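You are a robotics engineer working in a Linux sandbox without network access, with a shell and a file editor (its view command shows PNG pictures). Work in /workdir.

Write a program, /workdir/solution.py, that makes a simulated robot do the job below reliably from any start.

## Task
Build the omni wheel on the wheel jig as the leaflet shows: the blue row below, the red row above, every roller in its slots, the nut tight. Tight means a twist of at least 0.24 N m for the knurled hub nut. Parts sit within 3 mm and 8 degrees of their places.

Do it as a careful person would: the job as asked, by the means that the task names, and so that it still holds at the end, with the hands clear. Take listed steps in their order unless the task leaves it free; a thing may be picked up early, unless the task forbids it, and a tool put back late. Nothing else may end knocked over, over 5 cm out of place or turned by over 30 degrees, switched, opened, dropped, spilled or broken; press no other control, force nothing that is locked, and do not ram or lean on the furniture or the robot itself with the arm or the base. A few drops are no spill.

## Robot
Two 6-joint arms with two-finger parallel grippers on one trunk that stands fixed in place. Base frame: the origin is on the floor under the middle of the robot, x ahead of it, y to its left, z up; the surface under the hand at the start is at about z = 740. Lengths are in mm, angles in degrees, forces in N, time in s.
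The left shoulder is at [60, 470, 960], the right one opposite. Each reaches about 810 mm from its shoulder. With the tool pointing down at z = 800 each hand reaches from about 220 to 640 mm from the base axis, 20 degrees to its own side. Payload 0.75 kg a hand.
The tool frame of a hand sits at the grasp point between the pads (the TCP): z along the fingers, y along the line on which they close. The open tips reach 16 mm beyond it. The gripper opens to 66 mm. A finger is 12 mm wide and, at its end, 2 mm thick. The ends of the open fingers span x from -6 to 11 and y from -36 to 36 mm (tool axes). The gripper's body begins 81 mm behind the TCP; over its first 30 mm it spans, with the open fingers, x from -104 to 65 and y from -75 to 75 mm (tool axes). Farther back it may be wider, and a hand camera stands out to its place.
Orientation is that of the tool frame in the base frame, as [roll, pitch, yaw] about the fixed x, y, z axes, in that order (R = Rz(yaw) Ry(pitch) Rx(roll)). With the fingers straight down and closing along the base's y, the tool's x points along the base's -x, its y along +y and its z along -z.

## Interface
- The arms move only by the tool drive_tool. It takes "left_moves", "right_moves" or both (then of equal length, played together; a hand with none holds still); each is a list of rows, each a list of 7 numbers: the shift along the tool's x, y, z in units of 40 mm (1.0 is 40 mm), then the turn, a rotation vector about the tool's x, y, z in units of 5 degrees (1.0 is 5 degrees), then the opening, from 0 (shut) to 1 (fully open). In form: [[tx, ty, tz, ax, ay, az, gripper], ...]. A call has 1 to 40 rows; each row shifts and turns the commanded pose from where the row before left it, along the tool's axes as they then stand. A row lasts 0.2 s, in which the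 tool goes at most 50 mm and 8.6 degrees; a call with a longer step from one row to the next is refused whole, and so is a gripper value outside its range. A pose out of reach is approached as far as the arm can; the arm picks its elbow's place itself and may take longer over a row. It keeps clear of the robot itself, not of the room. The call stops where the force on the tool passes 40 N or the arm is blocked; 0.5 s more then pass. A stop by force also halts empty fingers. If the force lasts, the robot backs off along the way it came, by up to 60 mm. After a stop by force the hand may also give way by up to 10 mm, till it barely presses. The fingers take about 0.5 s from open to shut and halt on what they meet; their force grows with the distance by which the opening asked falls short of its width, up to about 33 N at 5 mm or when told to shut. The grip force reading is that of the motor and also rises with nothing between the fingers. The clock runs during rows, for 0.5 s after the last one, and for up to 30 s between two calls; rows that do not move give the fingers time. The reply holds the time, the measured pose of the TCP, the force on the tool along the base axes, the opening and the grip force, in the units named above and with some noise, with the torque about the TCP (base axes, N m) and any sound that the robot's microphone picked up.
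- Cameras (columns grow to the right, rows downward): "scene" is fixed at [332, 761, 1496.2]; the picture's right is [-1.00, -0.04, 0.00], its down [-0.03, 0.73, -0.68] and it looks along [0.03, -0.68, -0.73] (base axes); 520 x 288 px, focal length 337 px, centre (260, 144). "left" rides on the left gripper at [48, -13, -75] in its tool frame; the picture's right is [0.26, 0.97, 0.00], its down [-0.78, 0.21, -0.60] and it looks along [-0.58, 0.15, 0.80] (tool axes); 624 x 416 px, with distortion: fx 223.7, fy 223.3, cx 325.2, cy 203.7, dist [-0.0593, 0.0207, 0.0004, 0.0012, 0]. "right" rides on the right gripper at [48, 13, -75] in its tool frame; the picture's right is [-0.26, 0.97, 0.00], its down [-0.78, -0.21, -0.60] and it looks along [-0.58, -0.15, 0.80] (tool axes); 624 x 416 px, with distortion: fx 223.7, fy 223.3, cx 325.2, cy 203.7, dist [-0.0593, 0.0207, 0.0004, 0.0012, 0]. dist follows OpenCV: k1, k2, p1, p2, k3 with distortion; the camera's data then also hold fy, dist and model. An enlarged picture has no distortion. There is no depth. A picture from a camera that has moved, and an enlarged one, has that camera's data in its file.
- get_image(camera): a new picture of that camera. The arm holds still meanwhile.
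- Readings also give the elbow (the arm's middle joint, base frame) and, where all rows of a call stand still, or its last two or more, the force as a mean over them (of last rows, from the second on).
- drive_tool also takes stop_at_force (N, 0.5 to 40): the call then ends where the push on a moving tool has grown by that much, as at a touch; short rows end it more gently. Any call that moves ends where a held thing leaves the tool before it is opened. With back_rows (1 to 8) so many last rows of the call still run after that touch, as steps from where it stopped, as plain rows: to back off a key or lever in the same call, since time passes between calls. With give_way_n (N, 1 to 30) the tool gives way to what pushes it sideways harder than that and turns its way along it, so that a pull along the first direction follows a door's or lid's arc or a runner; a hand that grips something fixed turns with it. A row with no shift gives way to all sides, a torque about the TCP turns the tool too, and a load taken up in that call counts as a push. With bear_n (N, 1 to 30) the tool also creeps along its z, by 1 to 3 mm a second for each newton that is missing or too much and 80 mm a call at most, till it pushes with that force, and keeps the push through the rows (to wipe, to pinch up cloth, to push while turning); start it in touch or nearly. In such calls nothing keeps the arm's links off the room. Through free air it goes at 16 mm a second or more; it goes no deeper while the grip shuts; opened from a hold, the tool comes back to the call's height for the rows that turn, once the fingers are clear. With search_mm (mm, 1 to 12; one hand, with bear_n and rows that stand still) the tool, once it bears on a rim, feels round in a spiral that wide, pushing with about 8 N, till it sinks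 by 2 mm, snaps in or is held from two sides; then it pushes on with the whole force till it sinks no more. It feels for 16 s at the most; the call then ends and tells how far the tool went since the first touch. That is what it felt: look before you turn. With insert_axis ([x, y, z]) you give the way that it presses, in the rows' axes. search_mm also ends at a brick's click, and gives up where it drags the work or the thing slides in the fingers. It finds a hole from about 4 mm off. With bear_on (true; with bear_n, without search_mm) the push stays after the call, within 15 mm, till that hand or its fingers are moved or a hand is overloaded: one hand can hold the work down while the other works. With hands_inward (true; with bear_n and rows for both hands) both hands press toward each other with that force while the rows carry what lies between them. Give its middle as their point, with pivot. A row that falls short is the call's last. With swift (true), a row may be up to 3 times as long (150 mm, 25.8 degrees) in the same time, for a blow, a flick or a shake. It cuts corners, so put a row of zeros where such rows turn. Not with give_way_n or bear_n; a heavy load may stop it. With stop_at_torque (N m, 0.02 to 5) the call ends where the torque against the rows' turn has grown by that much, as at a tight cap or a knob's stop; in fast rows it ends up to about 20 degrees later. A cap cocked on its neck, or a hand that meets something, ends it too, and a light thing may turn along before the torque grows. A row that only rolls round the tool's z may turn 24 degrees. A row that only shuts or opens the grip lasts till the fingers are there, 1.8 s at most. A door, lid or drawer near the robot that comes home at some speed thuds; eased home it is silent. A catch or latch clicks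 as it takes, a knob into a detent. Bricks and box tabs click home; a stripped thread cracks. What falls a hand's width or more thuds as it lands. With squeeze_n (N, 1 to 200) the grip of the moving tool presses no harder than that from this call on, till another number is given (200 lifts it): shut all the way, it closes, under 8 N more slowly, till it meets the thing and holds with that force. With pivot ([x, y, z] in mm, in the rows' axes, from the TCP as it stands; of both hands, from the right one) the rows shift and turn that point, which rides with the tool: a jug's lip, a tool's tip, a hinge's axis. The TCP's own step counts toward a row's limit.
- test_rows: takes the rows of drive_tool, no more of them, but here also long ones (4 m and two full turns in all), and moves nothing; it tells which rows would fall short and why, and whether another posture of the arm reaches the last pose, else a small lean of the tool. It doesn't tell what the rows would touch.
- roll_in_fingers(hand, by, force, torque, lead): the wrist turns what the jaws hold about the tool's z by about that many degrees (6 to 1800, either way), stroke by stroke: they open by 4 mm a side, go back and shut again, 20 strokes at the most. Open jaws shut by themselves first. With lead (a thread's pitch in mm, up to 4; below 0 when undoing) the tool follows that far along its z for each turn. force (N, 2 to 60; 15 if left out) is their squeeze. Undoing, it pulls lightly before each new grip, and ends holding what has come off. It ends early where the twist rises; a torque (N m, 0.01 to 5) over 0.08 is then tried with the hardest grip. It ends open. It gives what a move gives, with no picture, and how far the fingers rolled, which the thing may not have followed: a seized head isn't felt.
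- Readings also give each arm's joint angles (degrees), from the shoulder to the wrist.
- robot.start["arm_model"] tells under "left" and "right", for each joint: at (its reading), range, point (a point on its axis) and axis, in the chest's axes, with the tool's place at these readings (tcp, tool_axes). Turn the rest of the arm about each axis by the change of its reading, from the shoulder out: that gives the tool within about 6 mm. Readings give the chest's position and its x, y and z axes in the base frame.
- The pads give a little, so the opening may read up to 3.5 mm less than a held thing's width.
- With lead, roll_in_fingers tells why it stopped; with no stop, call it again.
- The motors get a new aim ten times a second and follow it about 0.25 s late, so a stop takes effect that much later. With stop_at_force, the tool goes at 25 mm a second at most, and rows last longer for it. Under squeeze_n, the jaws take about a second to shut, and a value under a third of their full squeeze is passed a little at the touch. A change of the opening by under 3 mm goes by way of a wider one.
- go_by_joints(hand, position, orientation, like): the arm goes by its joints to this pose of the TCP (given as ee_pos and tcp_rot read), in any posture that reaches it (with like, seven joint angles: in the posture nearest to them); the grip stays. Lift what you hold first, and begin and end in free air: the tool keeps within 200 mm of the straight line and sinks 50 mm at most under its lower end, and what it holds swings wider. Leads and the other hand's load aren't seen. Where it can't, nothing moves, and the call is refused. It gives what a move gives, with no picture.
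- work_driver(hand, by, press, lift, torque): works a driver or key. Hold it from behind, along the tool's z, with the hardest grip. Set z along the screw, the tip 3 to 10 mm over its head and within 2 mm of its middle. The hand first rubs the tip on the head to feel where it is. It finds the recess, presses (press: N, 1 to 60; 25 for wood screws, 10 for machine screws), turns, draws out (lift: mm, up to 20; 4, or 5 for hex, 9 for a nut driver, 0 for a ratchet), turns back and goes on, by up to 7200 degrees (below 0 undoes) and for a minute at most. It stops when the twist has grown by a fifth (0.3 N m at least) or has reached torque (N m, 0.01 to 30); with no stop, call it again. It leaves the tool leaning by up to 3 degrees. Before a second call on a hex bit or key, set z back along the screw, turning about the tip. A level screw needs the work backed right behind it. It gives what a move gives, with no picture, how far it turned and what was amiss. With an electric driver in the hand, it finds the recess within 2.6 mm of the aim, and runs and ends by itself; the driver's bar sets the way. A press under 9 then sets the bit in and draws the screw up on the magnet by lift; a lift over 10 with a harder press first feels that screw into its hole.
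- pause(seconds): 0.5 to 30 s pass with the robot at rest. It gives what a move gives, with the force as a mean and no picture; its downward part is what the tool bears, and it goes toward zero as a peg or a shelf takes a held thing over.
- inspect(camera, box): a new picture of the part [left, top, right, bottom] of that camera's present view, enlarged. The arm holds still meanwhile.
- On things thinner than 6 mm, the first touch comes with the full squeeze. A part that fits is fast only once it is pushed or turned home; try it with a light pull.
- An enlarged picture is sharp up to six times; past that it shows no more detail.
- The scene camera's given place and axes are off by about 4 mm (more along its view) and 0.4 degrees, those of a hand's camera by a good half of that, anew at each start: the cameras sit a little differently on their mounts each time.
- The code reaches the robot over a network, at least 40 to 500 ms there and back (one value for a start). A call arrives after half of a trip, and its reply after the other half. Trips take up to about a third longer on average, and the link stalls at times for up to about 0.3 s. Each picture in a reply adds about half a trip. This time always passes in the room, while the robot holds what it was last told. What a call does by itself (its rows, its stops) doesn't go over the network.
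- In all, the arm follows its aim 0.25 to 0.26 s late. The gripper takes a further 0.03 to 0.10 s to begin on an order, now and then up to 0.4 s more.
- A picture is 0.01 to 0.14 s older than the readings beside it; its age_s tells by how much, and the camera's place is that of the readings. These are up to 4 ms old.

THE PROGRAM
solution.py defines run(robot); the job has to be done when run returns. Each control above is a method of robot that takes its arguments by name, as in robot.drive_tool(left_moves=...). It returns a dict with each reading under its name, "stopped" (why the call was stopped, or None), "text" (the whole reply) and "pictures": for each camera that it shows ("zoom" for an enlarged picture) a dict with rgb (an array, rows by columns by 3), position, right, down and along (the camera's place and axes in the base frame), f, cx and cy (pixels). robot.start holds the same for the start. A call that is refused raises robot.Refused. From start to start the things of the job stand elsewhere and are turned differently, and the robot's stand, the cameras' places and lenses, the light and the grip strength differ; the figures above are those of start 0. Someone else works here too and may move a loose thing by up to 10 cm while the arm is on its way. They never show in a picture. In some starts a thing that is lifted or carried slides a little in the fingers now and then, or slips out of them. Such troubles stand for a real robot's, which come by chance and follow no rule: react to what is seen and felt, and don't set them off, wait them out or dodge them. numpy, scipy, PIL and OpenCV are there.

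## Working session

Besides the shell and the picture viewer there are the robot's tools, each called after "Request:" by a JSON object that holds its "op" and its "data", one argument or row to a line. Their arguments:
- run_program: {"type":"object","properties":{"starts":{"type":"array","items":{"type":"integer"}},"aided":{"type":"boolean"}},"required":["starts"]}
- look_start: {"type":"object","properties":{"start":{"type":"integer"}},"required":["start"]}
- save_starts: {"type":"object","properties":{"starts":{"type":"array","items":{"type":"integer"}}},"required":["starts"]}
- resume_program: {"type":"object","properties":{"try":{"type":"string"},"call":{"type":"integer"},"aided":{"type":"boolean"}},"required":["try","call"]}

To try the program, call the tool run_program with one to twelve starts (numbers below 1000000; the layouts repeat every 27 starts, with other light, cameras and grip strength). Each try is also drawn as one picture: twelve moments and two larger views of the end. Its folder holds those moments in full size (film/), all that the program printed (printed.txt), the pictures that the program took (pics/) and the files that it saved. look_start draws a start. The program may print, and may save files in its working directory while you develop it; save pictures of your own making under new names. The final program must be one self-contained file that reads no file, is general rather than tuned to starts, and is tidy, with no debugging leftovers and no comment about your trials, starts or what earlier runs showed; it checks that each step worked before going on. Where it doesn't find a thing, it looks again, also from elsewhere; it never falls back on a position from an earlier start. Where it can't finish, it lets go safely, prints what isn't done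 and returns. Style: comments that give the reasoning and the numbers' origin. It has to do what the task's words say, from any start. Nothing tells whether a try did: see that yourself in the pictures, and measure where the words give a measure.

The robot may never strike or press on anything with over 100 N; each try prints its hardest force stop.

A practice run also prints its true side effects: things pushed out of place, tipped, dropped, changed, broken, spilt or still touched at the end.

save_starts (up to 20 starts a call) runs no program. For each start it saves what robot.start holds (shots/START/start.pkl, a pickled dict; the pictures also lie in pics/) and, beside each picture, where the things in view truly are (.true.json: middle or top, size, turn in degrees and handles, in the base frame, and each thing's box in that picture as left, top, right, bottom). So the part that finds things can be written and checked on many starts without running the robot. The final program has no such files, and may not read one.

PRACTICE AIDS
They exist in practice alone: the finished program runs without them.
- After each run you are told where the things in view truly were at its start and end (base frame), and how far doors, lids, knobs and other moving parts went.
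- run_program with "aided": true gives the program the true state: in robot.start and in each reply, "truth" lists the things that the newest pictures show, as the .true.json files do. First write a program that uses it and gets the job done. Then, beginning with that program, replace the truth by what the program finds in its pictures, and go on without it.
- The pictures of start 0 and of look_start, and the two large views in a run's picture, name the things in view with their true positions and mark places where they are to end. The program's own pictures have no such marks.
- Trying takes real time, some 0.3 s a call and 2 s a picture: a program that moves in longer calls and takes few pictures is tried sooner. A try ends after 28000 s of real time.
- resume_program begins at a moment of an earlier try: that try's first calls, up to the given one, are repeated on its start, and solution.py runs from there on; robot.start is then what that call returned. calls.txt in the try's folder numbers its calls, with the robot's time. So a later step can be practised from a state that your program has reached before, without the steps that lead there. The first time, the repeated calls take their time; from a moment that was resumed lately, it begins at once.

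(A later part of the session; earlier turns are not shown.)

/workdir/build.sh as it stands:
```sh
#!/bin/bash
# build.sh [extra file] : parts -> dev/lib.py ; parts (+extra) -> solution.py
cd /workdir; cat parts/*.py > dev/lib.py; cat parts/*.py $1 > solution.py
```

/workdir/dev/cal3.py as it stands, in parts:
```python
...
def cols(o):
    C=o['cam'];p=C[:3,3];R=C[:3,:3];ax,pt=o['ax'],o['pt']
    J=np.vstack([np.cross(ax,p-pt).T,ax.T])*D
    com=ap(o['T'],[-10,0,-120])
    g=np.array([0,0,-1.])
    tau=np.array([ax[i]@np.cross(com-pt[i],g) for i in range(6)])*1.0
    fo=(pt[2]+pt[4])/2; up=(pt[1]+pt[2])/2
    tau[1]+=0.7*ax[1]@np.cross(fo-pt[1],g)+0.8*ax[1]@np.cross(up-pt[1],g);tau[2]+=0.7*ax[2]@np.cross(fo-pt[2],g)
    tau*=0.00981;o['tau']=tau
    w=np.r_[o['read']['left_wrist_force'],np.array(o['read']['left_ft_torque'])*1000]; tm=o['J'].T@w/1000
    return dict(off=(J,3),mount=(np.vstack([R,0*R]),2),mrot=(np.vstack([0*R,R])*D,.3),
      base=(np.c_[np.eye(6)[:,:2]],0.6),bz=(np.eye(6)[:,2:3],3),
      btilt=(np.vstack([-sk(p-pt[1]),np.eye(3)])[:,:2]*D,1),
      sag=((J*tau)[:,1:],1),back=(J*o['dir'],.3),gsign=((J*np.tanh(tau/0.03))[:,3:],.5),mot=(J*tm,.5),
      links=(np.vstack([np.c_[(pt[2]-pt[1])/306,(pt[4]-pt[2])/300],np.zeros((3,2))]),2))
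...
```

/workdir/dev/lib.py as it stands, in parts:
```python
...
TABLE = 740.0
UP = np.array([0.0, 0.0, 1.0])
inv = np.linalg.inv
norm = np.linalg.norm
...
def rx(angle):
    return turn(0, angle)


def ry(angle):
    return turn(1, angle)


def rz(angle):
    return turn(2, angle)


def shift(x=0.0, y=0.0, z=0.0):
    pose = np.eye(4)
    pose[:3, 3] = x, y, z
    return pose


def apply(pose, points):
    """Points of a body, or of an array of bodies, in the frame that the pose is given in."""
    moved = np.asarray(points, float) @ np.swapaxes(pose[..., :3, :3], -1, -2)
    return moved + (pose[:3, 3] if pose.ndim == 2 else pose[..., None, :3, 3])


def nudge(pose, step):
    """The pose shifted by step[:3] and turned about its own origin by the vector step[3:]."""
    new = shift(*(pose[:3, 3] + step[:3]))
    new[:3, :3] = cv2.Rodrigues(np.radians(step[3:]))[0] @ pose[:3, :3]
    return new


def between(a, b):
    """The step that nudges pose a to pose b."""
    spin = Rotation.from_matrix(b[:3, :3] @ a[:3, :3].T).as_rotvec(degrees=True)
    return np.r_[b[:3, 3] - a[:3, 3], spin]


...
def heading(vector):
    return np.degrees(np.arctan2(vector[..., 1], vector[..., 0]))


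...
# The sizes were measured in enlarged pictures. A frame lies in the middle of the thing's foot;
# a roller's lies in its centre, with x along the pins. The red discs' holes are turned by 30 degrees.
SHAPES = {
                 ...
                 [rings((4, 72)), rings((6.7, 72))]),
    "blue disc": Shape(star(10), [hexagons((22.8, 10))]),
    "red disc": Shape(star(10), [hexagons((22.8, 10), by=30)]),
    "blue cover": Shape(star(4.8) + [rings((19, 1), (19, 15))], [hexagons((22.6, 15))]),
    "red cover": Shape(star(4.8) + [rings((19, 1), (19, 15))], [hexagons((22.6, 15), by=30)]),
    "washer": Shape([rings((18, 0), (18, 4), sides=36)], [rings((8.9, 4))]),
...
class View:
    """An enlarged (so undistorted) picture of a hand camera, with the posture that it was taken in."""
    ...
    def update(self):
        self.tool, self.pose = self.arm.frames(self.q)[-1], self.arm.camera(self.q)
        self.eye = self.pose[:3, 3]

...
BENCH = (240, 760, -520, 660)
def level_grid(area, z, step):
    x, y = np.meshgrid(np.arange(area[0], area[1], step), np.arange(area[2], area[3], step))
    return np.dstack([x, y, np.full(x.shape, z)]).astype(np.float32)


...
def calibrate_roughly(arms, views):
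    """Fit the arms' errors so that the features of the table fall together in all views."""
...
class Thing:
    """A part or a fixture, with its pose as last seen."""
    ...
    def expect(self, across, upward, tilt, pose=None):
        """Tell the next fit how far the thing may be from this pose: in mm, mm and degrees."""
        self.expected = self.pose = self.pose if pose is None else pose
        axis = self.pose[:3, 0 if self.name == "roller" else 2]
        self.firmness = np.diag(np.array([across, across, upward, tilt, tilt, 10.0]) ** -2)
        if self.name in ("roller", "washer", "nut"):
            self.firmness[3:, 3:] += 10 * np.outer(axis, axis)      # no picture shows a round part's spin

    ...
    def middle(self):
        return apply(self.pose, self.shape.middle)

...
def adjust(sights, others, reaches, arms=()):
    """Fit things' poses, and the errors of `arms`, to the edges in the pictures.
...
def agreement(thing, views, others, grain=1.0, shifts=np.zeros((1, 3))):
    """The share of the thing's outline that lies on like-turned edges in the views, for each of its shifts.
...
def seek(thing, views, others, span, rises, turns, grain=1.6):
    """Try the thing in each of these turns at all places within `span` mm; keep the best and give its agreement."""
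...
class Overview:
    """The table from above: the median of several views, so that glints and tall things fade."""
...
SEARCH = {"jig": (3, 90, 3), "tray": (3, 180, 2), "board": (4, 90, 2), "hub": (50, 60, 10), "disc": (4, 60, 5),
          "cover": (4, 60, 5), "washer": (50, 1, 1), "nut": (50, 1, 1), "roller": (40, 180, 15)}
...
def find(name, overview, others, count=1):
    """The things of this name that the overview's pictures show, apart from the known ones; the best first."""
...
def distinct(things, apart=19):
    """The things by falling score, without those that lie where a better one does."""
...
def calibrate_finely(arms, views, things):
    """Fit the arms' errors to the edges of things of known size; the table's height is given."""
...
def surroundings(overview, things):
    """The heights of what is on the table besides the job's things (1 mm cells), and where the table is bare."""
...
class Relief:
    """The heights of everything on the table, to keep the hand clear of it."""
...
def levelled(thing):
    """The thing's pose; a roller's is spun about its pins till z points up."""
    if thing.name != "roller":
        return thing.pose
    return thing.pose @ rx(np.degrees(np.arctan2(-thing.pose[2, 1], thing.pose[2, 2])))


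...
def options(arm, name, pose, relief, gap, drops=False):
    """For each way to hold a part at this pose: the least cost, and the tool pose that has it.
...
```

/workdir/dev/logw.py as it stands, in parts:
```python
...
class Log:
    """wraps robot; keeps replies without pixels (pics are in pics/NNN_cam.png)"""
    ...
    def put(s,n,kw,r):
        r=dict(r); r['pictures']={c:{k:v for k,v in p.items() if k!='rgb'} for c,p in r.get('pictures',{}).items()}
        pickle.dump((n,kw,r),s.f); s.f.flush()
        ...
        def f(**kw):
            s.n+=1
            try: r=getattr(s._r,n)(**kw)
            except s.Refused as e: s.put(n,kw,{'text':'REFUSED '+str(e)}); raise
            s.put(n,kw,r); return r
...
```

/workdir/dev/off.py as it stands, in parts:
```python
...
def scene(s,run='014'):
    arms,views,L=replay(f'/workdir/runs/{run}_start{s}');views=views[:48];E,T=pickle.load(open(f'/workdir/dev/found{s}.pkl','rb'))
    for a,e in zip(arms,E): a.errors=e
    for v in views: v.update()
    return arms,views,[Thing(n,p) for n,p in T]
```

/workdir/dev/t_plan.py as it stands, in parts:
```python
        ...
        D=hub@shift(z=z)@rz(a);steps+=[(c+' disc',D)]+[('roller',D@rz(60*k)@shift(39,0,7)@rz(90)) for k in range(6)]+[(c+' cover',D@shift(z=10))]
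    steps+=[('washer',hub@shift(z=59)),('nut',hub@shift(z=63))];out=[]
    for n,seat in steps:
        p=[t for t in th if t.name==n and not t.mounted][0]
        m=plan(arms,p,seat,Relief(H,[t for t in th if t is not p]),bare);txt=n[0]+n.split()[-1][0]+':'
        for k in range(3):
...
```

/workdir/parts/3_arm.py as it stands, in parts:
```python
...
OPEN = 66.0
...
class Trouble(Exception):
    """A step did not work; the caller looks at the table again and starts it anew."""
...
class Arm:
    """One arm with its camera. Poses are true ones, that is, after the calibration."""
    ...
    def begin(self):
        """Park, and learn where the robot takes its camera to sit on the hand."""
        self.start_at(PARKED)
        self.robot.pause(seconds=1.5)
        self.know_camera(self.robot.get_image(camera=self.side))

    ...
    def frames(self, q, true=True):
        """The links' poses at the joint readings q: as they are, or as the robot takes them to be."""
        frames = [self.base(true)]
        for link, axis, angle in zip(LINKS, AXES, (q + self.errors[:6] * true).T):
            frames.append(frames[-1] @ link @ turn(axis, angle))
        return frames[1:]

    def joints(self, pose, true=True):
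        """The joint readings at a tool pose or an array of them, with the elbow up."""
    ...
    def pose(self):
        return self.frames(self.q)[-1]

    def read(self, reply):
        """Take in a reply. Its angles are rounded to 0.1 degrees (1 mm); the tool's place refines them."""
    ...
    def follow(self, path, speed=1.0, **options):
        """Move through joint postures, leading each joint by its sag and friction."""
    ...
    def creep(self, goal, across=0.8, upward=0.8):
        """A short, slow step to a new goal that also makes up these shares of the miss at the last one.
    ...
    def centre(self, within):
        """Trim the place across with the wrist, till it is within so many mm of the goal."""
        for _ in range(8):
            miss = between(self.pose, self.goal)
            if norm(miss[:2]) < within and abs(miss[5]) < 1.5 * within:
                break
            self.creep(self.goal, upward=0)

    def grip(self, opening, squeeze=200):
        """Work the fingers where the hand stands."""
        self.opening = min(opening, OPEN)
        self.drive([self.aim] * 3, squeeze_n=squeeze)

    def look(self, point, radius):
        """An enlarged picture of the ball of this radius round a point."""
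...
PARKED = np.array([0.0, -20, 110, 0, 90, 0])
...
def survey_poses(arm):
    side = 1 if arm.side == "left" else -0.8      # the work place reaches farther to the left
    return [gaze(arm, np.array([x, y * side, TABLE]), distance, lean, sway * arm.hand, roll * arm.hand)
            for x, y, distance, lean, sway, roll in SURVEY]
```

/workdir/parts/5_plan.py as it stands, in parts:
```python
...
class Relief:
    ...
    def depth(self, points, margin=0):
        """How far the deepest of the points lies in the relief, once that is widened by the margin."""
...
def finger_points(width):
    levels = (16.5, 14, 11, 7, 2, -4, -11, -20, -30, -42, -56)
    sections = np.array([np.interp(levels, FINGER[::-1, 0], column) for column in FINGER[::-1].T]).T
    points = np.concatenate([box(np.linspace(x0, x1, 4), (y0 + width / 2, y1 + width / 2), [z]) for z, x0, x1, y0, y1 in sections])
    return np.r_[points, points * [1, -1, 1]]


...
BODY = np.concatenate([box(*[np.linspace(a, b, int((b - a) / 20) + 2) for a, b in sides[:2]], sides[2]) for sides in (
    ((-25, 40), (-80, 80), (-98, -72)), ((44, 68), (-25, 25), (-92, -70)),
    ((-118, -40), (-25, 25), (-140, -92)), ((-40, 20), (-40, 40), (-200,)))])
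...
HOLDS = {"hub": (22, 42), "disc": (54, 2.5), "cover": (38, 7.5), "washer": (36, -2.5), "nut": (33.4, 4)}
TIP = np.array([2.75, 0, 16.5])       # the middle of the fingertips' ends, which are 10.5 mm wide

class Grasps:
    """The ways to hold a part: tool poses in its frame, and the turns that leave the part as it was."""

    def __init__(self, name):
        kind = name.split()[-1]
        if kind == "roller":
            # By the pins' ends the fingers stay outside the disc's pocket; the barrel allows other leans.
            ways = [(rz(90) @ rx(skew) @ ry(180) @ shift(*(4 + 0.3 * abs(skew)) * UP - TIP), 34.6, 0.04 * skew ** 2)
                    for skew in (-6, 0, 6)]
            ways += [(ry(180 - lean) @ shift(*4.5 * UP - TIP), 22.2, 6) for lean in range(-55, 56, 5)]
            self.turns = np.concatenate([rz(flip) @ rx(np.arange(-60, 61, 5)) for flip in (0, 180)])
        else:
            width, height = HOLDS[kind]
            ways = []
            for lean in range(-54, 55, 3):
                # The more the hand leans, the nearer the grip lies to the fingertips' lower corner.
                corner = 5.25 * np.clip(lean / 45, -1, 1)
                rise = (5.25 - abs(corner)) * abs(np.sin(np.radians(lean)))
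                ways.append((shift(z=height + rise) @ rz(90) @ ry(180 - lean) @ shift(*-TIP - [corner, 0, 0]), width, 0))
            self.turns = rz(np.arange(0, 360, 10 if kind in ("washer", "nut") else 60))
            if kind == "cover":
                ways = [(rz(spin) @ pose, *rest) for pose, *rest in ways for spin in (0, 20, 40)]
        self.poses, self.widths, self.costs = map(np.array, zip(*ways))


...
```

```bash
cd /workdir && export OMP_NUM_THREADS=1 && cat > /tmp/a.py <<'E'
import sys;sys.path.insert(0,'/workdir/dev')
from off import *
for s in (0,1,2,3,4,5,8,14):
    arms,views,th=scene(s);ov=Overview(views[::2]);G={t.name:t for t in th}
    H,bare=surroundings(ov,th)
    for p in th:
        if p.name=='roller':
            R=Relief(H,[t for t in th if t is not p]);c=[options(a,'roller',levelled(p),R,11)[0].min() for a in arms]
            if min(c)>16:
                J=inv(G['jig'].pose)@p.pose
                print(s,p.middle.round(),'axis',heading(p.pose[:,0]).round(),np.round(c),[(int(norm((p.middle-a.shoulder)[:2])),int((heading(p.pose[:,0])-heading(p.middle-a.shoulder))%180)) for a in arms],'jig',norm(J[:2,3]).round(1),((heading(J[:,0])-heading(J[:,3]))%180).round(),[options(a,'roller',levelled(p),R,5)[0].min().round() for a in arms])
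E
python3 /tmp/a.py | sed 's/np.float64//g'
```

```text
0 [534. -36. 751.] axis 148.0 [1000. 1000.] [(693, 14), (642, 105)] jig 88.4 43.0 [(17.0), (1000.0)]
2 [622.  14. 752.] axis 91.0 [1000. 1000.] [(723, 130), (741, 50)] jig 169.1 140.0 [(1000.0), (1000.0)]
4 [589. -44. 751.] axis 145.0 [1000. 1000.] [(737, 9), (678, 106)] jig 76.9 139.0 [(1000.0), (14.0)]
5 [549. -66. 762.] axis 23.0 [1000. 1000.] [(725, 70), (633, 163)] jig 44.3 45.0 [(1000.0), (1000.0)]
8 [612.  63. 761.] axis 104.0 [1000. 1000.] [(685, 139), (767, 59)] jig 50.9 137.0 [(1000.0), (1000.0)]
```

```bash
cd /workdir && export OMP_NUM_THREADS=1 && python3 - <<'E'
p='parts/5_plan.py';s=open(p).read()
a=s.index("class Grasps:")
s=s[:a]+'''def pinch(height, lean):
    """A tool pose that closes along y, leans about y and reaches down to a height."""
    corner = 5.25 * np.clip(lean / 45, -1, 1)      # the more lean, the nearer to the tips' lower corner
    rise = (5.25 - abs(corner)) * abs(np.sin(np.radians(lean)))
    return shift(z=height + rise) @ ry(180 - lean) @ shift(*-TIP - [corner, 0, 0])


def grasps(name):
    """The ways to hold a part: (tool pose in its frame, width, cost)."""
    kind = name.split()[-1]
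    if kind == "roller":
        # By the pins' ends the fingers stay out of the disc's pocket; the barrel allows other leans.
        return ([(rz(90) @ rx(skew) @ ry(180) @ shift(*(4 + 0.3 * abs(skew)) * UP - TIP), 34.6, 0.04 * skew ** 2)
                 for skew in (-6, 0, 6)] + [(pinch(-4, lean), 22.2, 6) for lean in range(-55, 56, 5)])
    width, height = HOLDS[kind]
    return [(rz(spin) @ pinch(height, lean), width, 0)
            for lean in range(-54, 55, 3) for spin in ((70, 90, 110) if kind == "cover" else (90,))]


# Shallow and askew grips on the barrel, to get a roller out of a tight corner.
TIGHT_GRASPS = [(rz(spin) @ pinch(height, lean), 22.2 + abs(spin) / 10, 4 * (height + 3) + abs(spin) / 4)
                for lean in range(-56, 57, 7) for spin in (-22, 0, 22) for height in (-3, -0.5)]
FAR = 1000.0      # the cost of a pose that the hand cannot take


def symmetries(name):
    if name == "roller":
        return np.concatenate([rz(flip) @ rx(np.arange(-60, 61, 5)) for flip in (0, 180)])
    return rz(np.arange(0, 360, 10 if name in ("washer", "nut") else 60))


def levelled(thing):
    """The thing's pose; a roller's is spun about its pins till z points up."""
    if thing.name != "roller":
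        return thing.pose
    return thing.pose @ rx(np.degrees(np.arctan2(-thing.pose[2, 1], thing.pose[2, 2])))


def strain(arm, tools, fingers, relief):
    """The cost of tool poses: of leaning, of joints near their limits and of coming near to things."""
    spare = np.minimum(arm.spare(tools), arm.spare(shift(z=60) @ tools))
    lean = np.degrees(np.arccos(np.clip(-tools[:, 2, 2], -1, 1)))
    cost = np.where(spare > 0, (lean / 25) ** 2 + (np.maximum(20 - spare, 0) / 9) ** 2, FAR)
    fit = cost < FAR
    if fit.any():
        tips, body = apply(tools[fit], fingers), apply(tools[fit], BODY)
        cost[fit] += FAR * (np.maximum(relief.depth(tips), relief.depth(body, 3) + 6) > 0)
        cost[fit] += 2 * np.clip(relief.depth(tips, 3) + 1.5, 0, 4) + 0.2 * np.clip(relief.depth(body, 12) + 20, 0, 20)
    return cost


class Options:
    """For each way that an arm may hold a part at a pose: the least cost, and the tool pose that has it.

    The fingers open `gap` wider than the part. A roller that `drops` into its slots is let go
    as low as the fingers can come, and may be tilted a little.
    """

    def __init__(self, arm, name, ways, pose, relief, gap, drops=False):
        self.arm, self.ways, self.pose, self.gap, self.tools = arm, ways, pose, gap, []
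        self.costs = np.zeros(len(ways))
        poses = np.concatenate([pose @ ry(tilt) @ symmetries(name) for tilt in ((0, -5, 5, -10, 10) if drops else (0,))])
        for way, (grasp, width, cost) in enumerate(ways):
            tools, fingers = poses @ grasp, finger_points(min(width + gap, OPEN))
            if drops:
                rise = np.maximum(relief.depth(apply(tools, fingers), 1) + 1.5, 0)
                tools[:, 2, 3] += rise
                cost = cost + (rise / 6) ** 2 + FAR * (rise > 16) + 100 * poses[:, 2, 0] ** 2
            cost = cost + strain(arm, tools, fingers, relief)
            self.costs[way] = cost.min()
            self.tools.append(tools[cost.argmin()])


class Move:
    """The best way for one arm to take a part and put it down, from its options at both ends."""

    def __init__(self, picks, places, extra=0):
        way = np.argmin(picks.costs + places.costs)
        self.arm, self.target, self.cost = picks.arm, places.pose, picks.costs[way] + places.costs[way] + extra
        self.width, self.gap, self.pick, self.place = picks.ways[way][1], picks.gap, picks.tools[way], places.tools[way]


WIDE_GAP, NARROW_GAP = 11, 5


def rests(arms, part, relief, bare):
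    """Poses on the bare table where the part could be put down and taken up anew."""
    free = (bare & (relief.maps[0] <= TABLE)).astype(np.uint8)
    room = cv2.distanceTransform(np.pad(free, 1), cv2.DIST_L2, 3)[1:-1:5, 1:-1:5] - (48 if " " in part.name else 18)
    grid, poses = level_grid(BENCH, TABLE + 11 * (part.name == "roller"), 5), []
    # Beyond some 560 mm from its shoulder a hand has to lean.
    efforts = [(np.maximum(np.abs(norm(grid[..., :2] - arm.shoulder[:2], axis=2) - 480) - 80, 0) / 70) ** 2 for arm in arms]
    for effort, count in ((efforts[0] + efforts[1], 3), (efforts[0], 1), (efforts[1], 1)):
        cost = effort + (np.maximum(60 - room, 0) / 18) ** 2 + FAR * (room < 12) + np.abs(grid[..., 1]) / 300
        for _ in range(count):
            row, column = np.unravel_index(cost.argmin(), cost.shape)
            if cost[row, column] < FAR:
                poses += list(shift(*grid[row, column]) @ rz(np.arange(0, SEARCH[part.name.split()[-1]][1], 20)))
            cv2.circle(cost, (int(column), int(row)), 10, FAR, -1)
    return poses


def plan(arms, part, seat, relief, bare, future):
    """The next move that brings the part to its seat: straight there, or to a rest on the table first.

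    Without a seat the part just goes to a rest. Rests keep clear of the `future` relief.
    """
    def options(pose, gap, ways=grasps(part.name), room=relief, drops=False):
        return [Options(arm, part.name, ways, pose, room, gap, drops) for arm in arms]

    def least(ends):
        return min(end.costs.min() for end in ends)

    picks, places, moves = options(levelled(part), WIDE_GAP), None, []
    if seat is not None:
        places = options(seat, NARROW_GAP, drops=part.name == "roller")
        moves = list(map(Move, picks, places))
    # A second grasp is worth its risk only where the direct way costs much more than its two ends need.
    tight = part.name == "roller" and least(picks) > 22
    if seat is None or tight or min(move.cost for move in moves) > least(picks) + least(places) + 8:
        if tight:
            picks = options(levelled(part), NARROW_GAP, TIGHT_GRASPS)
        for rest in rests(arms, part, future, bare):
            there = options(rest, WIDE_GAP, room=future)
            onward = min(move.cost for move in map(Move, there, places or there))
            ends = options(rest, NARROW_GAP, TIGHT_GRASPS) if tight else there
            moves += [Move(pick, end, 6 + min(onward, FAR / 2)) for pick, end in zip(picks, ends)]
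    return min(moves, key=lambda move: move.cost)


def route(arm, goal, relief, load, lowest):
    """Joint postures from here to the goal, raised by the shoulder as far as hand and load need to pass."""
    path = np.linspace(arm.q, goal, int((np.abs(goal - arm.q) / [1.5, 2, 2, 4, 4, 8]).max()) + 2)
    points, lifts = np.r_[finger_points(arm.width)[::3], BODY, load], np.arange(0, 30, 1.5)
    need = np.zeros(len(path))
    for lift in lifts:
        places = apply(arm.frames(path - [0, lift, 0, 0, 0, 0])[-1], points)
        need[(relief.depth(places, 16) > -14) | (places[..., 2].min(1) < lowest)] = lift + 1.5
    need = np.minimum(np.maximum.accumulate(need), np.maximum.accumulate(need[::-1])[::-1])
    path[:, 1] -= np.max([need, np.r_[need[1:], 0], np.r_[0, need[:-1]]], 0)
    return [*path, goal]
'''
open(p,'w').write(s)
p='dev/t_plan.py';s=open(p).read()
s=s.replace("plan(arms,p,seat,Relief(H,[t for t in th if t is not p]),bare)","plan(arms,p,seat,R:=Relief(H,[t for t in th if t is not p]),bare,R)")
s=s.replace("hub@shift(z=59)","hub@shift(z=62.5)")
s=s.replace("    for n,seat in steps:\n","""    W=[Thing(n,p) for n,p in steps]
    for p in th:
        if p.name=='roller':
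            R=Relief(H,[t for t in th if t is not p]);F=Relief(R.maps[0],W)
            c=[min(Options(a,p.name,grasps(p.name),levelled(p),r,11).costs.min() for a in arms) for r in(R,F)]
            if c[1]>min(c[0]+8,22): m=plan(arms,p,None,R,bare,F);out.append('clear%s %s%.0f(%.0f)'%(p.middle.round(),m.arm.side[0],m.cost,np.degrees(np.arccos(-m.pick[2,2]*.99999))));p.pose=m.target
    for n,seat in steps:
""").replace("m.seat","m.target")
open(p,'w').write(s)
E
./build.sh
python3 dev/t_plan.py 0 1 2 3 > /tmp/o1 & python3 dev/t_plan.py 4 5 8 14 > /tmp/o2; wait; cat /tmp/o1 /tmp/o2
```

```text
0 [512.  50.] 14s clear[620. -42. 752.] r18(40) clear[534. -36. 751.] l25(31) hh:L1(15,15) bd:L1(18,18) rr:R10(5,50) rr:L4(20,10) rr:R9(0,0)>L3(20,10) rr:R5(0,25) rr:R9(30,35) rr:R13(0,0)>L7(25,25) bc:L1(10,18) rd:L1(15,15) rr:R10(20,45) rr:L3(0,15) rr:L3(0,10) rr:R5(0,25) rr:L10(30,35) rr:Rb32(36,30)>L6(0,25) rc:L1(12,15) ww:L2(13,15) nn:L3(15,15)
1 [511. 139.] 17s clear[613.  85. 752.] l24(30) clear[493.  94. 761.] l15(12) hh:L0(3,3) bd:L0(6,6) rr:L2(0,0) rr:Rb23(31,45) rr:Lb28(32,25)>L5(0,11) rr:L10(25,5) rr:L3(10,10) rr:L3(10,10) bc:L0(2,6) rd:L0(2,3) rr:L2(5,0) rr:R11(0,0)>L5(5,16) rr:R12(25,0)>L4(5,7) rr:L2(5,0) rr:L5(25,10) rr:Lb13(1,20) rc:L0(6,6) ww:L1(1,3) nn:L2(1,0)
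2 [511. 142.] 27s clear[628. 106. 752.] l11(30) clear[622.  14. 752.] l20(44) clear[472.  92. 761.] l6(10) hh:L0(3,3) bd:L0(3,3) rr:L4(25,5) rr:L2(0,0) rr:L4(20,0) rr:Rb24(30,48) rr:R11(15,5)>L3(0,10) rr:R9(0,5)>L3(0,10) bc:L0(5,12) rd:L0(2,3) rr:R8(0,10)>L2(5,0) rr:L3(1,15) rr:R9(1,10)>L3(5,10) rr:L10(26,5) rr:R11(0,10)>L5(5,25) rr:L6(0,30) rc:L0(0,0) ww:L1(1,0) nn:L2(5,6)
3 [516.  43.] 18s clear[617. -56. 751.] r12(40) clear[606. 100. 752.] l22(31) clear[498.   5. 761.] l20(25) hh:R4(30,30) bd:L2(18,18) rr:R5(0,25) rr:L7(0,25) rr:L8(10,35) rr:Rb33(31,30)>L10(0,30) rr:R12(25,0)>L5(25,15) rr:L3(10,10) bc:L1(18,18) rd:L1(18,18) rr:R4(0,25) rr:Rb20(38,32) rr:R13(0,0)>L7(15,25) rr:L9(0,11) rr:R10(5,0)>L3(15,10) rr:R8(0,35) rc:L1(14,18) ww:L2(17,18) nn:L3(17,18)
4 [512. -52.] 16s clear[589. -44. 751.] r11(26) hh:L5(33,33) bd:R5(27,27) rr:R5(1,25) rr:R7(15,25) rr:R6(0,7) rr:R3(5,10) rr:R3(5,10) rr:R12(0,35) bc:L6(33,33) rd:L8(33,33) rr:R7(30,25) rr:R9(3,18) rr:R6(10,15) rr:R6(30,15) rr:Rb16(22,28) rr:L15(0,5)>R9(15,40) rc:L5(26,33) ww:R2(14,15) nn:R3(15,15)
5 [507. -50.] 7s clear[549. -66. 762.] r29(31) hh:R4(27,27) bd:R4(27,27) rr:R5(1,25) rr:R7(5,25) rr:R6(5,7) rr:R8(25,15) rr:R3(0,10) rr:Rb17(30,29) bc:L5(33,33) rd:L6(33,33) rr:R5(0,25) rr:R9(1,30) rr:R3(0,10) rr:R2(1,5) rr:R12(6,16) rr:R7(0,35) rc:L4(30,33) ww:R2(14,15) nn:R4(19,18)
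8 [570.  92.] 24s clear[611. 118. 761.] l13(21) clear[612.  63. 761.] l23(26) hh:L2(21,21) bd:L2(21,21) rr:R17(0,0)>L11(20,30) rr:R12(0,0)>L6(25,20) rr:L6(30,10) rr:R10(0,45) rr:L10(5,25) rr:R20(40,0)>L8(25,30) bc:L2(10,18) rd:L2(21,21) rr:L14(6,16) rr:L3(0,10) rr:R12(21,0)>L5(25,15) rr:R10(7,45) rr:L6(0,30) rr:R17(5,0)>L10(25,25) rc:L1(15,21) ww:L2(21,21) nn:R11(1,0)>L5(24,24)
14 [509. 194.] 15s hh:L0(0,0) bd:L0(0,0) rr:R9(5,0)>L2(15,0) rr:L5(15,5) rr:R18(12,6)>L3(15,0) rr:L2(5,0) rr:L10(5,0) rr:R20(50,0)>L2(15,0) bc:L0(6,12) rd:L0(1,0) rr:R8(0,0)>L2(15,0) rr:L4(0,7) rr:Lb24(47,46) rr:L9(40,0) rr:L4(0,15) rr:L6(30,15) rc:L0(1,3) ww:L1(1,3) nn:L2(3,3)
```

```bash
cd /workdir && export OMP_NUM_THREADS=1 && cat > parts/6_job.py <<'E'


# ------------------------------------------------------------------- the job

def note(*words):
    pass


# Where each part sits on the hub, in the order of the leaflet.
STACK = {"blue disc": shift(z=9), "blue cover": shift(z=19), "red disc": shift(z=34) @ rz(30),
         "red cover": shift(z=44) @ rz(30), "washer": shift(z=59), "nut": shift(z=63)}
SOCKET = shift(z=26) @ rz(30)
POCKETS = rz(np.arange(6) * 60) @ shift(39, 0, 7) @ rz(90)


class Job:
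    def __init__(self, robot):
        self.robot, self.arms = robot, [Arm(robot, "left"), Arm(robot, "right")]
        self.things, self.held, self.working = [], None, None

    def the(self, name):
        return next(thing for thing in self.things if thing.name == name)

    def gather(self, overview, wanted):
        """Add the best finds of the wanted names; where two claim a place, the better one gets it."""
        finds = [thing for name in dict.fromkeys(wanted) for thing in find(name, overview, self.things, wanted.count(name))]
        for thing in distinct(finds):
            if thing.name in wanted:
                wanted.remove(thing.name)
                self.things.append(thing)
                note("found", thing.name, thing.middle, thing.score)

    def survey(self):
        views = []
        for arm in self.arms:
            arm.begin()
        for arm in self.arms[::-1]:
            for pose in survey_poses(arm):
                arm.follow([arm.joints(pose)])
                arm.read(self.robot.pause(seconds=0.5))
                views += [View(arm, self.robot.inspect(camera=arm.side, box=part)["pictures"]["zoom"])
                          for part in ([0, 0, 624, 416], [156, 0, 468, 208])]
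            arm.follow([PARKED])
        calibrate_roughly(self.arms, views)
        overview = Overview(views[::2])
        for wanted in (["jig"], ["tray"], ["board"], ["blue disc", "red disc", "blue cover", "red cover"]):
            self.gather(overview, wanted)
        calibrate_finely(self.arms, views, self.things)
        overview = Overview(views)
        self.gather(overview, ["hub", "washer", "nut"])
        self.gather(overview, ["roller"] * 12)
        calibrate_finely(self.arms, views, self.things)
        self.things.append(Thing("stand", shift(*self.the("washer").pose[:2, 3], TABLE)))
        self.clutter, self.bare = surroundings(overview, self.things)

    def relief(self, *without):
        return Relief(self.clutter, [thing for thing in self.things if thing not in (*without, self.held)])

    def future(self, *without):
        """The relief with the finished wheel on the jig."""
        hub = self.the("jig").pose @ SOCKET
        wheel = [Thing(name, hub @ place) for name, place in STACK.items()] + [Thing("hub", hub)]
        return Relief(self.relief(*without).maps[0], wheel)

    # ---- moving

    def travel(self, arm, goal, lowest=TABLE):
        if self.working not in (None, arm):
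            self.travel(self.working, PARKED, TABLE + 120)
        self.working = arm
        load = apply(inv(self.grasp), np.concatenate(self.held.shape.solids)[::3]) if self.held else BODY[:0]
        arm.follow(route(arm, goal, self.relief(), load, lowest), 0.6 if self.held else 1)

    def glide(self, arm, goal, speed=0.3):
        """Go straight to a pose."""
        start = arm.goal
        step = between(start, goal)
        arm.follow([arm.joints(nudge(start, step * share)) for share in np.linspace(0, 1, int(norm(step) / 15) + 2)[1:]], speed)

    def lower(self, arm, goal, heights, **gains):
        for height in heights:
            arm.creep(shift(z=height) @ goal, **gains)
            note("  at", height, between(arm.goal, arm.pose), arm.reply[arm.side + "_wrist_force"])

    # ---- looking

    def observe(self, arm, thing, span, upward=0.7, tilt=1.5, view=None):
        """Fit a thing's pose to a new picture, searching within `span` mm. Gives the agreement."""
        view = view or arm.look(thing.middle, thing.shape.radius + span + 8)
        before = thing.pose
        if span:
            seek(thing, [view], self.things, span, [0], [(0, 0, 0)], 1.0)
        thing.expect(5, upward, tilt)
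        adjust([(thing, view)], self.things, (2, 1.2, 0.8))
        score = agreement(thing, [view], self.things, 0.5)[0]
        note("saw", self.robot.n, thing.name, between(before, thing.pose), score)
        return score

    def feel(self, arm):
        """See how the held part sits in the fingers."""
        self.held.pose = arm.pose @ inv(self.grasp)
        view = arm.look(self.held.middle, self.held.shape.radius + 8)
        self.held.expect(1.5, 1.5, 5, view.tool @ inv(self.grasp))
        before = self.held.pose
        adjust([(self.held, view)], (), (3, 2, 1.2, 0.8))
        self.grasp = inv(self.held.pose) @ view.tool
        note("in hand", self.robot.n, between(inv(view.tool) @ before, inv(self.grasp)), agreement(self.held, [view], (), 0.5)[0], inv(self.grasp)[:3, 3], arm.width)

    # ---- handling

    def pick(self, part, move):
        arm, grasp = move.arm, inv(levelled(part)) @ move.pick
        above = apply(part.pose, np.concatenate(part.shape.solids))[:, 2].max() - apply(move.pick, TIP)[2] + 16
        arm.opening = OPEN
        self.travel(arm, arm.joints(shift(z=above) @ move.pick @ shift(z=-60)), TABLE + 90)
        self.observe(arm, part, 10)
        self.glide(arm, shift(z=above) @ levelled(part) @ grasp)
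        if self.observe(arm, part, 3) < 0.3:
            raise Trouble(f"the {part.name} is not where it was")
        arm.grip(move.width + move.gap)
        self.lower(arm, levelled(part) @ grasp, (above - 8,))
        arm.centre(1.2)
        self.lower(arm, levelled(part) @ grasp, (10, 5, 2, 0))
        arm.centre(0.8)
        note("closing", between(arm.goal, arm.pose))
        arm.grip(0, 20)
        note("closed", between(arm.goal, arm.pose), arm.width, arm.reply[arm.side + "_grip_force"])
        if not -5 < arm.width - move.width < 3:
            raise Trouble(f"the fingers missed the {part.name}")
        inside = inv(arm.pose) @ levelled(part)
        inside[1, 3] = inv(grasp)[1, 3]       # the fingers centre what they shut on
        self.held, self.grasp = part, inv(inside)
        self.glide(arm, shift(z=30) @ arm.goal)
        self.feel(arm)

    def release(self, arm, width, rise):
        self.held.pose = arm.pose @ inv(self.grasp)
        self.held = None
        arm.grip(width + NARROW_GAP)
        self.glide(arm, shift(z=rise) @ arm.goal)
        arm.opening = OPEN
        self.glide(arm, arm.goal @ shift(z=-30))

    def put(self, part, move, seated):
        arm, name = move.arm, part.name
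        drops = seated and name == "roller"

        def goal():
            # The picture gives the grasp up to a roller's spin, which options() tries anyway.
            ends = Options(arm, name, [(self.grasp, move.width, 0)], move.target, self.relief(), NARROW_GAP, drops)
            note("goal cost", ends.costs[0])
            return ends.tools[0]

        if name == "roller":
            self.grasp = rx(np.degrees(np.arctan2(-self.grasp[1, 2], -self.grasp[2, 2]))) @ self.grasp
        elif name in ("washer", "nut"):
            self.grasp = rz(-heading(self.grasp[:, 1])) @ self.grasp
        tool = goal()
        target = tool @ inv(self.grasp)
        entry = max(self.the("hub").pose[2, 3] + 72 - target[2, 3], 0) if seated and name in STACK else 8 * (seated and name == "hub")
        self.travel(arm, arm.joints(shift(z=entry + 45) @ tool))
        self.glide(arm, shift(z=entry + 20) @ tool)
        self.feel(arm)
        if drops:
            before = self.disc.pose
            part.pose = arm.pose @ inv(self.grasp)
            self.observe(arm, self.disc, 0)
            target = self.disc.pose @ inv(before) @ target
        tool = target @ self.grasp
        self.lower(arm, tool, entry + np.array([12, 7, 4]))
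        arm.centre(0.7)
        if entry > 20:
            self.lower(arm, tool, entry - np.array([3, 9]))
            arm.centre(0.7)
            self.lower(arm, tool, np.linspace(entry - 15, 0, int(entry / 8)), across=0.4, upward=0)
        elif entry:
            self.lower(arm, tool, np.linspace(entry - 2, 0, 3), across=0.4, upward=0)
        else:
            self.lower(arm, tool, (1.5, 0))
            arm.centre(0.5)
        note("releasing", between(arm.goal, arm.pose))
        self.release(arm, move.width, 45 if name == "hub" else max(entry + 12, 25))
        part.pose = min(move.target @ symmetries(name), key=lambda pose: norm(between(pose, target)))
        self.observe(arm, part, 3, 3, 5)

    def mount(self, name, seat):
        loose = [thing for thing in self.things if thing.name == name and not thing.mounted]
        part = loose[0]
        for _ in range(3):
            move = plan(self.arms, part, seat, self.relief(part), self.bare, self.future(part))
            note("== plan", self.robot.n, name, part.middle, move.arm.side, move.cost, move.width, move.target is seat,
                 np.degrees(np.arccos(-0.99999 * np.array([move.pick[2, 2], move.place[2, 2]]))))
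            self.pick(part, move)
            self.put(part, move, move.target is seat)
            if move.target is seat:
                part.mounted = True
                return

    def steps(self):
        yield "hub", lambda: self.the("jig").pose @ SOCKET
        for name, place in STACK.items():
            yield name, lambda: self.the("hub").pose @ place @ shift(z=3.5 * (name == "washer"))
            if "disc" in name:
                self.disc = self.the(name)
                for pocket in POCKETS:
                    yield "roller", lambda: self.disc.pose @ pocket

    def clear(self):
        for part in [thing for thing in self.things if thing.name == "roller"]:
            relief, future = self.relief(part), self.future(part)
            now, later = [min(Options(arm, "roller", grasps("roller"), levelled(part), room, WIDE_GAP).costs.min()
                              for arm in self.arms) for room in (relief, future)]
            if later > min(now + 8, 22):
                move = plan(self.arms, part, None, relief, self.bare, future)
                note("== clear", self.robot.n, part.middle, move.arm.side, move.cost, move.width)
                self.pick(part, move)
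                self.put(part, move, False)
E
cat > dev/t_job.py <<'E'

import sys,os,pickle,traceback,time,json; sys.path.insert(0,'/workdir/dev')
from logw import Log
def fmt(w):
    if isinstance(w,(list,tuple,np.ndarray)):
        try: return '['+' '.join('%.1f'%x for x in np.ravel(w))+']'
        except Exception: return str(w)
    return '%.2f'%w if isinstance(w,(float,np.floating)) else str(w)
def note(*words):
    with open('notes.txt','a') as f: f.write(' '.join(map(fmt,words))+'\n')
def dump(job,k):
    S=dict(k=k,n=job.robot.n,arms=[{a:b for a,b in vars(x).items() if a not in('robot','reply')} for x in job.arms],things=[{a:b for a,b in vars(t).items() if a!='shape'} for t in job.things],
      clutter=job.clutter[::2,::2].astype(np.int16),bare=job.bare[::2,::2],working=job.working and job.working.side)
    pickle.dump(S,open('state%02d.pkl'%k,'wb'));note('#### STATE',k,'call',job.robot.n)
def restore(job,f):
    S=pickle.load(open(f,'rb'));job.robot.n=S['n']
    for a,d in zip(job.arms,S['arms']):
        vars(a).update(d)
        if a.side==S['working']: job.working=a
    for d in S['things']:
        t=Thing(d['name'],d['pose']);vars(t).update(d);job.things.append(t)
    job.clutter,job.bare=[x.repeat(2,0).repeat(2,1) for x in (S['clutter'].astype(np.float32),S['bare'])];return S['k']
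def run(robot):
    job=Job(Log(robot));C=json.load(open('/workdir/dev/cfg.json'));first=0
    try:
        if robot.start['time']>1: first=restore(job,C['state'])
        else: job.survey();dump(job,0)
        if first==0: job.clear()
        for k,(name,seat) in enumerate(job.steps(),1):
            if k<first: continue
            dump(job,k)
            if k>C['last']: break
            job.mount(name,seat())
    except Exception as e:
        note(traceback.format_exc());print(repr(e)[:300])
E
echo '{"last":18}' > dev/cfg.json; ./build.sh dev/t_job.py; python3 -c "import solution"
```

```text
(no output)
```

Request:
{"op": "run_program", "data": {
  "starts": [14,0],
  "aided": true
}}

```text
start 14: the program ran to its end; ended at 267 s after 110 calls; force stops 0; side effects: none; picture: runs/015_start14/film.png
truly, at the start (base frame, mm): hexagon hub middle [347.0, 226.0, 776.0], turned -80.0 degrees; blue slotted disc middle [405.0, 319.0, 758.0], turned -78.0 degrees; blue cover disc middle [374.0, 478.0, 756.0], turned -53.0 degrees; rubber roller middle [326.0, -130.0, 751.0], turned -39.0 degrees; rubber roller middle [420.0, -51.0, 759.0], turned 39.0 degrees; rubber roller middle [639.0, 49.0, 751.0], turned -124.0 degrees; rubber roller middle [629.0, -42.0, 751.0], turned -167.0 degrees; rubber roller middle [301.0, 289.0, 751.0], turned 158.0 degrees; rubber roller middle [327.0, 28.0, 751.0], turned -33.0 degrees; red slotted disc middle [531.0, 328.0, 758.0], turned -67.0 degrees; red cover disc middle [515.0, 526.0, 751.0], turned 3.0 degrees; rubber roller middle [470.0, 50.0, 759.0], turned 88.0 degrees; rubber roller middle [397.0, -156.0, 751.0], turned 130.0 degrees; rubber roller middle [465.0, 109.0, 751.0], turned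 -85.0 degrees; rubber roller middle [432.0, 235.0, 751.0], turned 96.0 degrees; rubber roller middle [581.0, -132.0, 751.0], turned -45.0 degrees
truly, at the end (base frame, mm): hexagon hub middle [378.0, 178.0, 776.0], turned -81.0 degrees; blue slotted disc middle [405.0, 319.0, 758.0], turned -78.0 degrees; blue cover disc middle [374.0, 478.0, 756.0], turned -53.0 degrees; rubber roller middle [326.0, -130.0, 751.0], turned -39.0 degrees; rubber roller middle [420.0, -51.0, 759.0], turned 39.0 degrees; rubber roller middle [639.0, 49.0, 751.0], turned -124.0 degrees; rubber roller middle [629.0, -42.0, 751.0], turned -167.0 degrees; rubber roller middle [301.0, 289.0, 751.0], turned 158.0 degrees; rubber roller middle [327.0, 28.0, 751.0], turned -33.0 degrees; red slotted disc middle [531.0, 328.0, 758.0], turned -67.0 degrees; red cover disc middle [515.0, 526.0, 751.0], turned 3.0 degrees; rubber roller middle [470.0, 50.0, 759.0], turned 88.0 degrees; rubber roller middle [397.0, -156.0, 751.0], turned 130.0 degrees; rubber roller middle [465.0, 109.0, 751.0], turned -85.0 degrees; rubber roller middle [432.0, 235.0, 751.0], turned 96.0 degrees; rubber roller middle [581.0, -132.0, 751.0], turned -45.0 degrees
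Trouble('the hub is not where it was')

start 0: the program ran to its end; ended at 901 s after 466 calls; force stops 0; side effects: none; picture: runs/015_start0/film.png
truly, at the start (base frame, mm): hexagon hub middle [304.0, 281.0, 776.0], turned -166.0 degrees; blue slotted disc middle [404.0, 200.0, 758.0], turned -85.0 degrees; blue cover disc middle [440.0, 376.0, 755.0], turned -154.0 degrees; rubber roller middle [335.0, -189.0, 751.0], turned 13.0 degrees; rubber roller middle [325.0, -128.0, 751.0], turned 175.0 degrees; rubber roller middle [591.0, -306.0, 751.0], turned 108.0 degrees; rubber roller middle [647.0, -282.0, 751.0], turned -150.0 degrees; rubber roller middle [442.0, -306.0, 751.0], turned -109.0 degrees; rubber roller middle [531.0, -40.0, 751.0], turned -123.0 degrees; red slotted disc middle [530.0, 194.0, 758.0], turned -74.0 degrees; red cover disc middle [594.0, 377.0, 751.0], turned 30.0 degrees; rubber roller middle [616.0, -158.0, 751.0], turned 43.0 degrees; rubber roller middle [445.0, 103.0, 751.0], turned -87.0 degrees; rubber roller middle [299.0, 91.0, 751.0], turned 63.0 degrees; rubber roller middle [617.0, -47.0, 751.0], turned -172.0 degrees; rubber roller middle [720.0, -237.0, 751.0], turned 82.0 degrees
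truly, at the end (base frame, mm): hexagon hub middle [510.0, 45.0, 804.0], turned -88.0 degrees; blue slotted disc middle [510.0, 45.0, 783.0], turned 152.0 degrees; blue cover disc middle [440.0, 377.0, 755.0], turned -154.0 degrees; rubber roller middle [271.0, -162.0, 751.0], turned -124.0 degrees; rubber roller middle [591.0, -306.0, 751.0], turned 108.0 degrees; rubber roller middle [647.0, -282.0, 751.0], turned -150.0 degrees; rubber roller middle [442.0, -306.0, 751.0], turned -109.0 degrees; rubber roller middle [363.0, 109.0, 751.0], turned -70.0 degrees; red slotted disc middle [529.0, 194.0, 758.0], turned -74.0 degrees; red cover disc middle [594.0, 377.0, 751.0], turned 30.0 degrees; rubber roller middle [542.0, 66.0, 785.0], turned -148.0 degrees; rubber roller middle [445.0, 103.0, 751.0], turned -87.0 degrees; rubber roller middle [299.0, 91.0, 751.0], turned 63.0 degrees; rubber roller middle [720.0, -237.0, 751.0], turned 82.0 degrees; rubber roller middle [544.0, 26.0, 785.0], turned 152.0 degrees; brass hub washer middle [311.0, -16.0, 756.0], turned -87.0 degrees
Trouble('the roller is not where it was')
```

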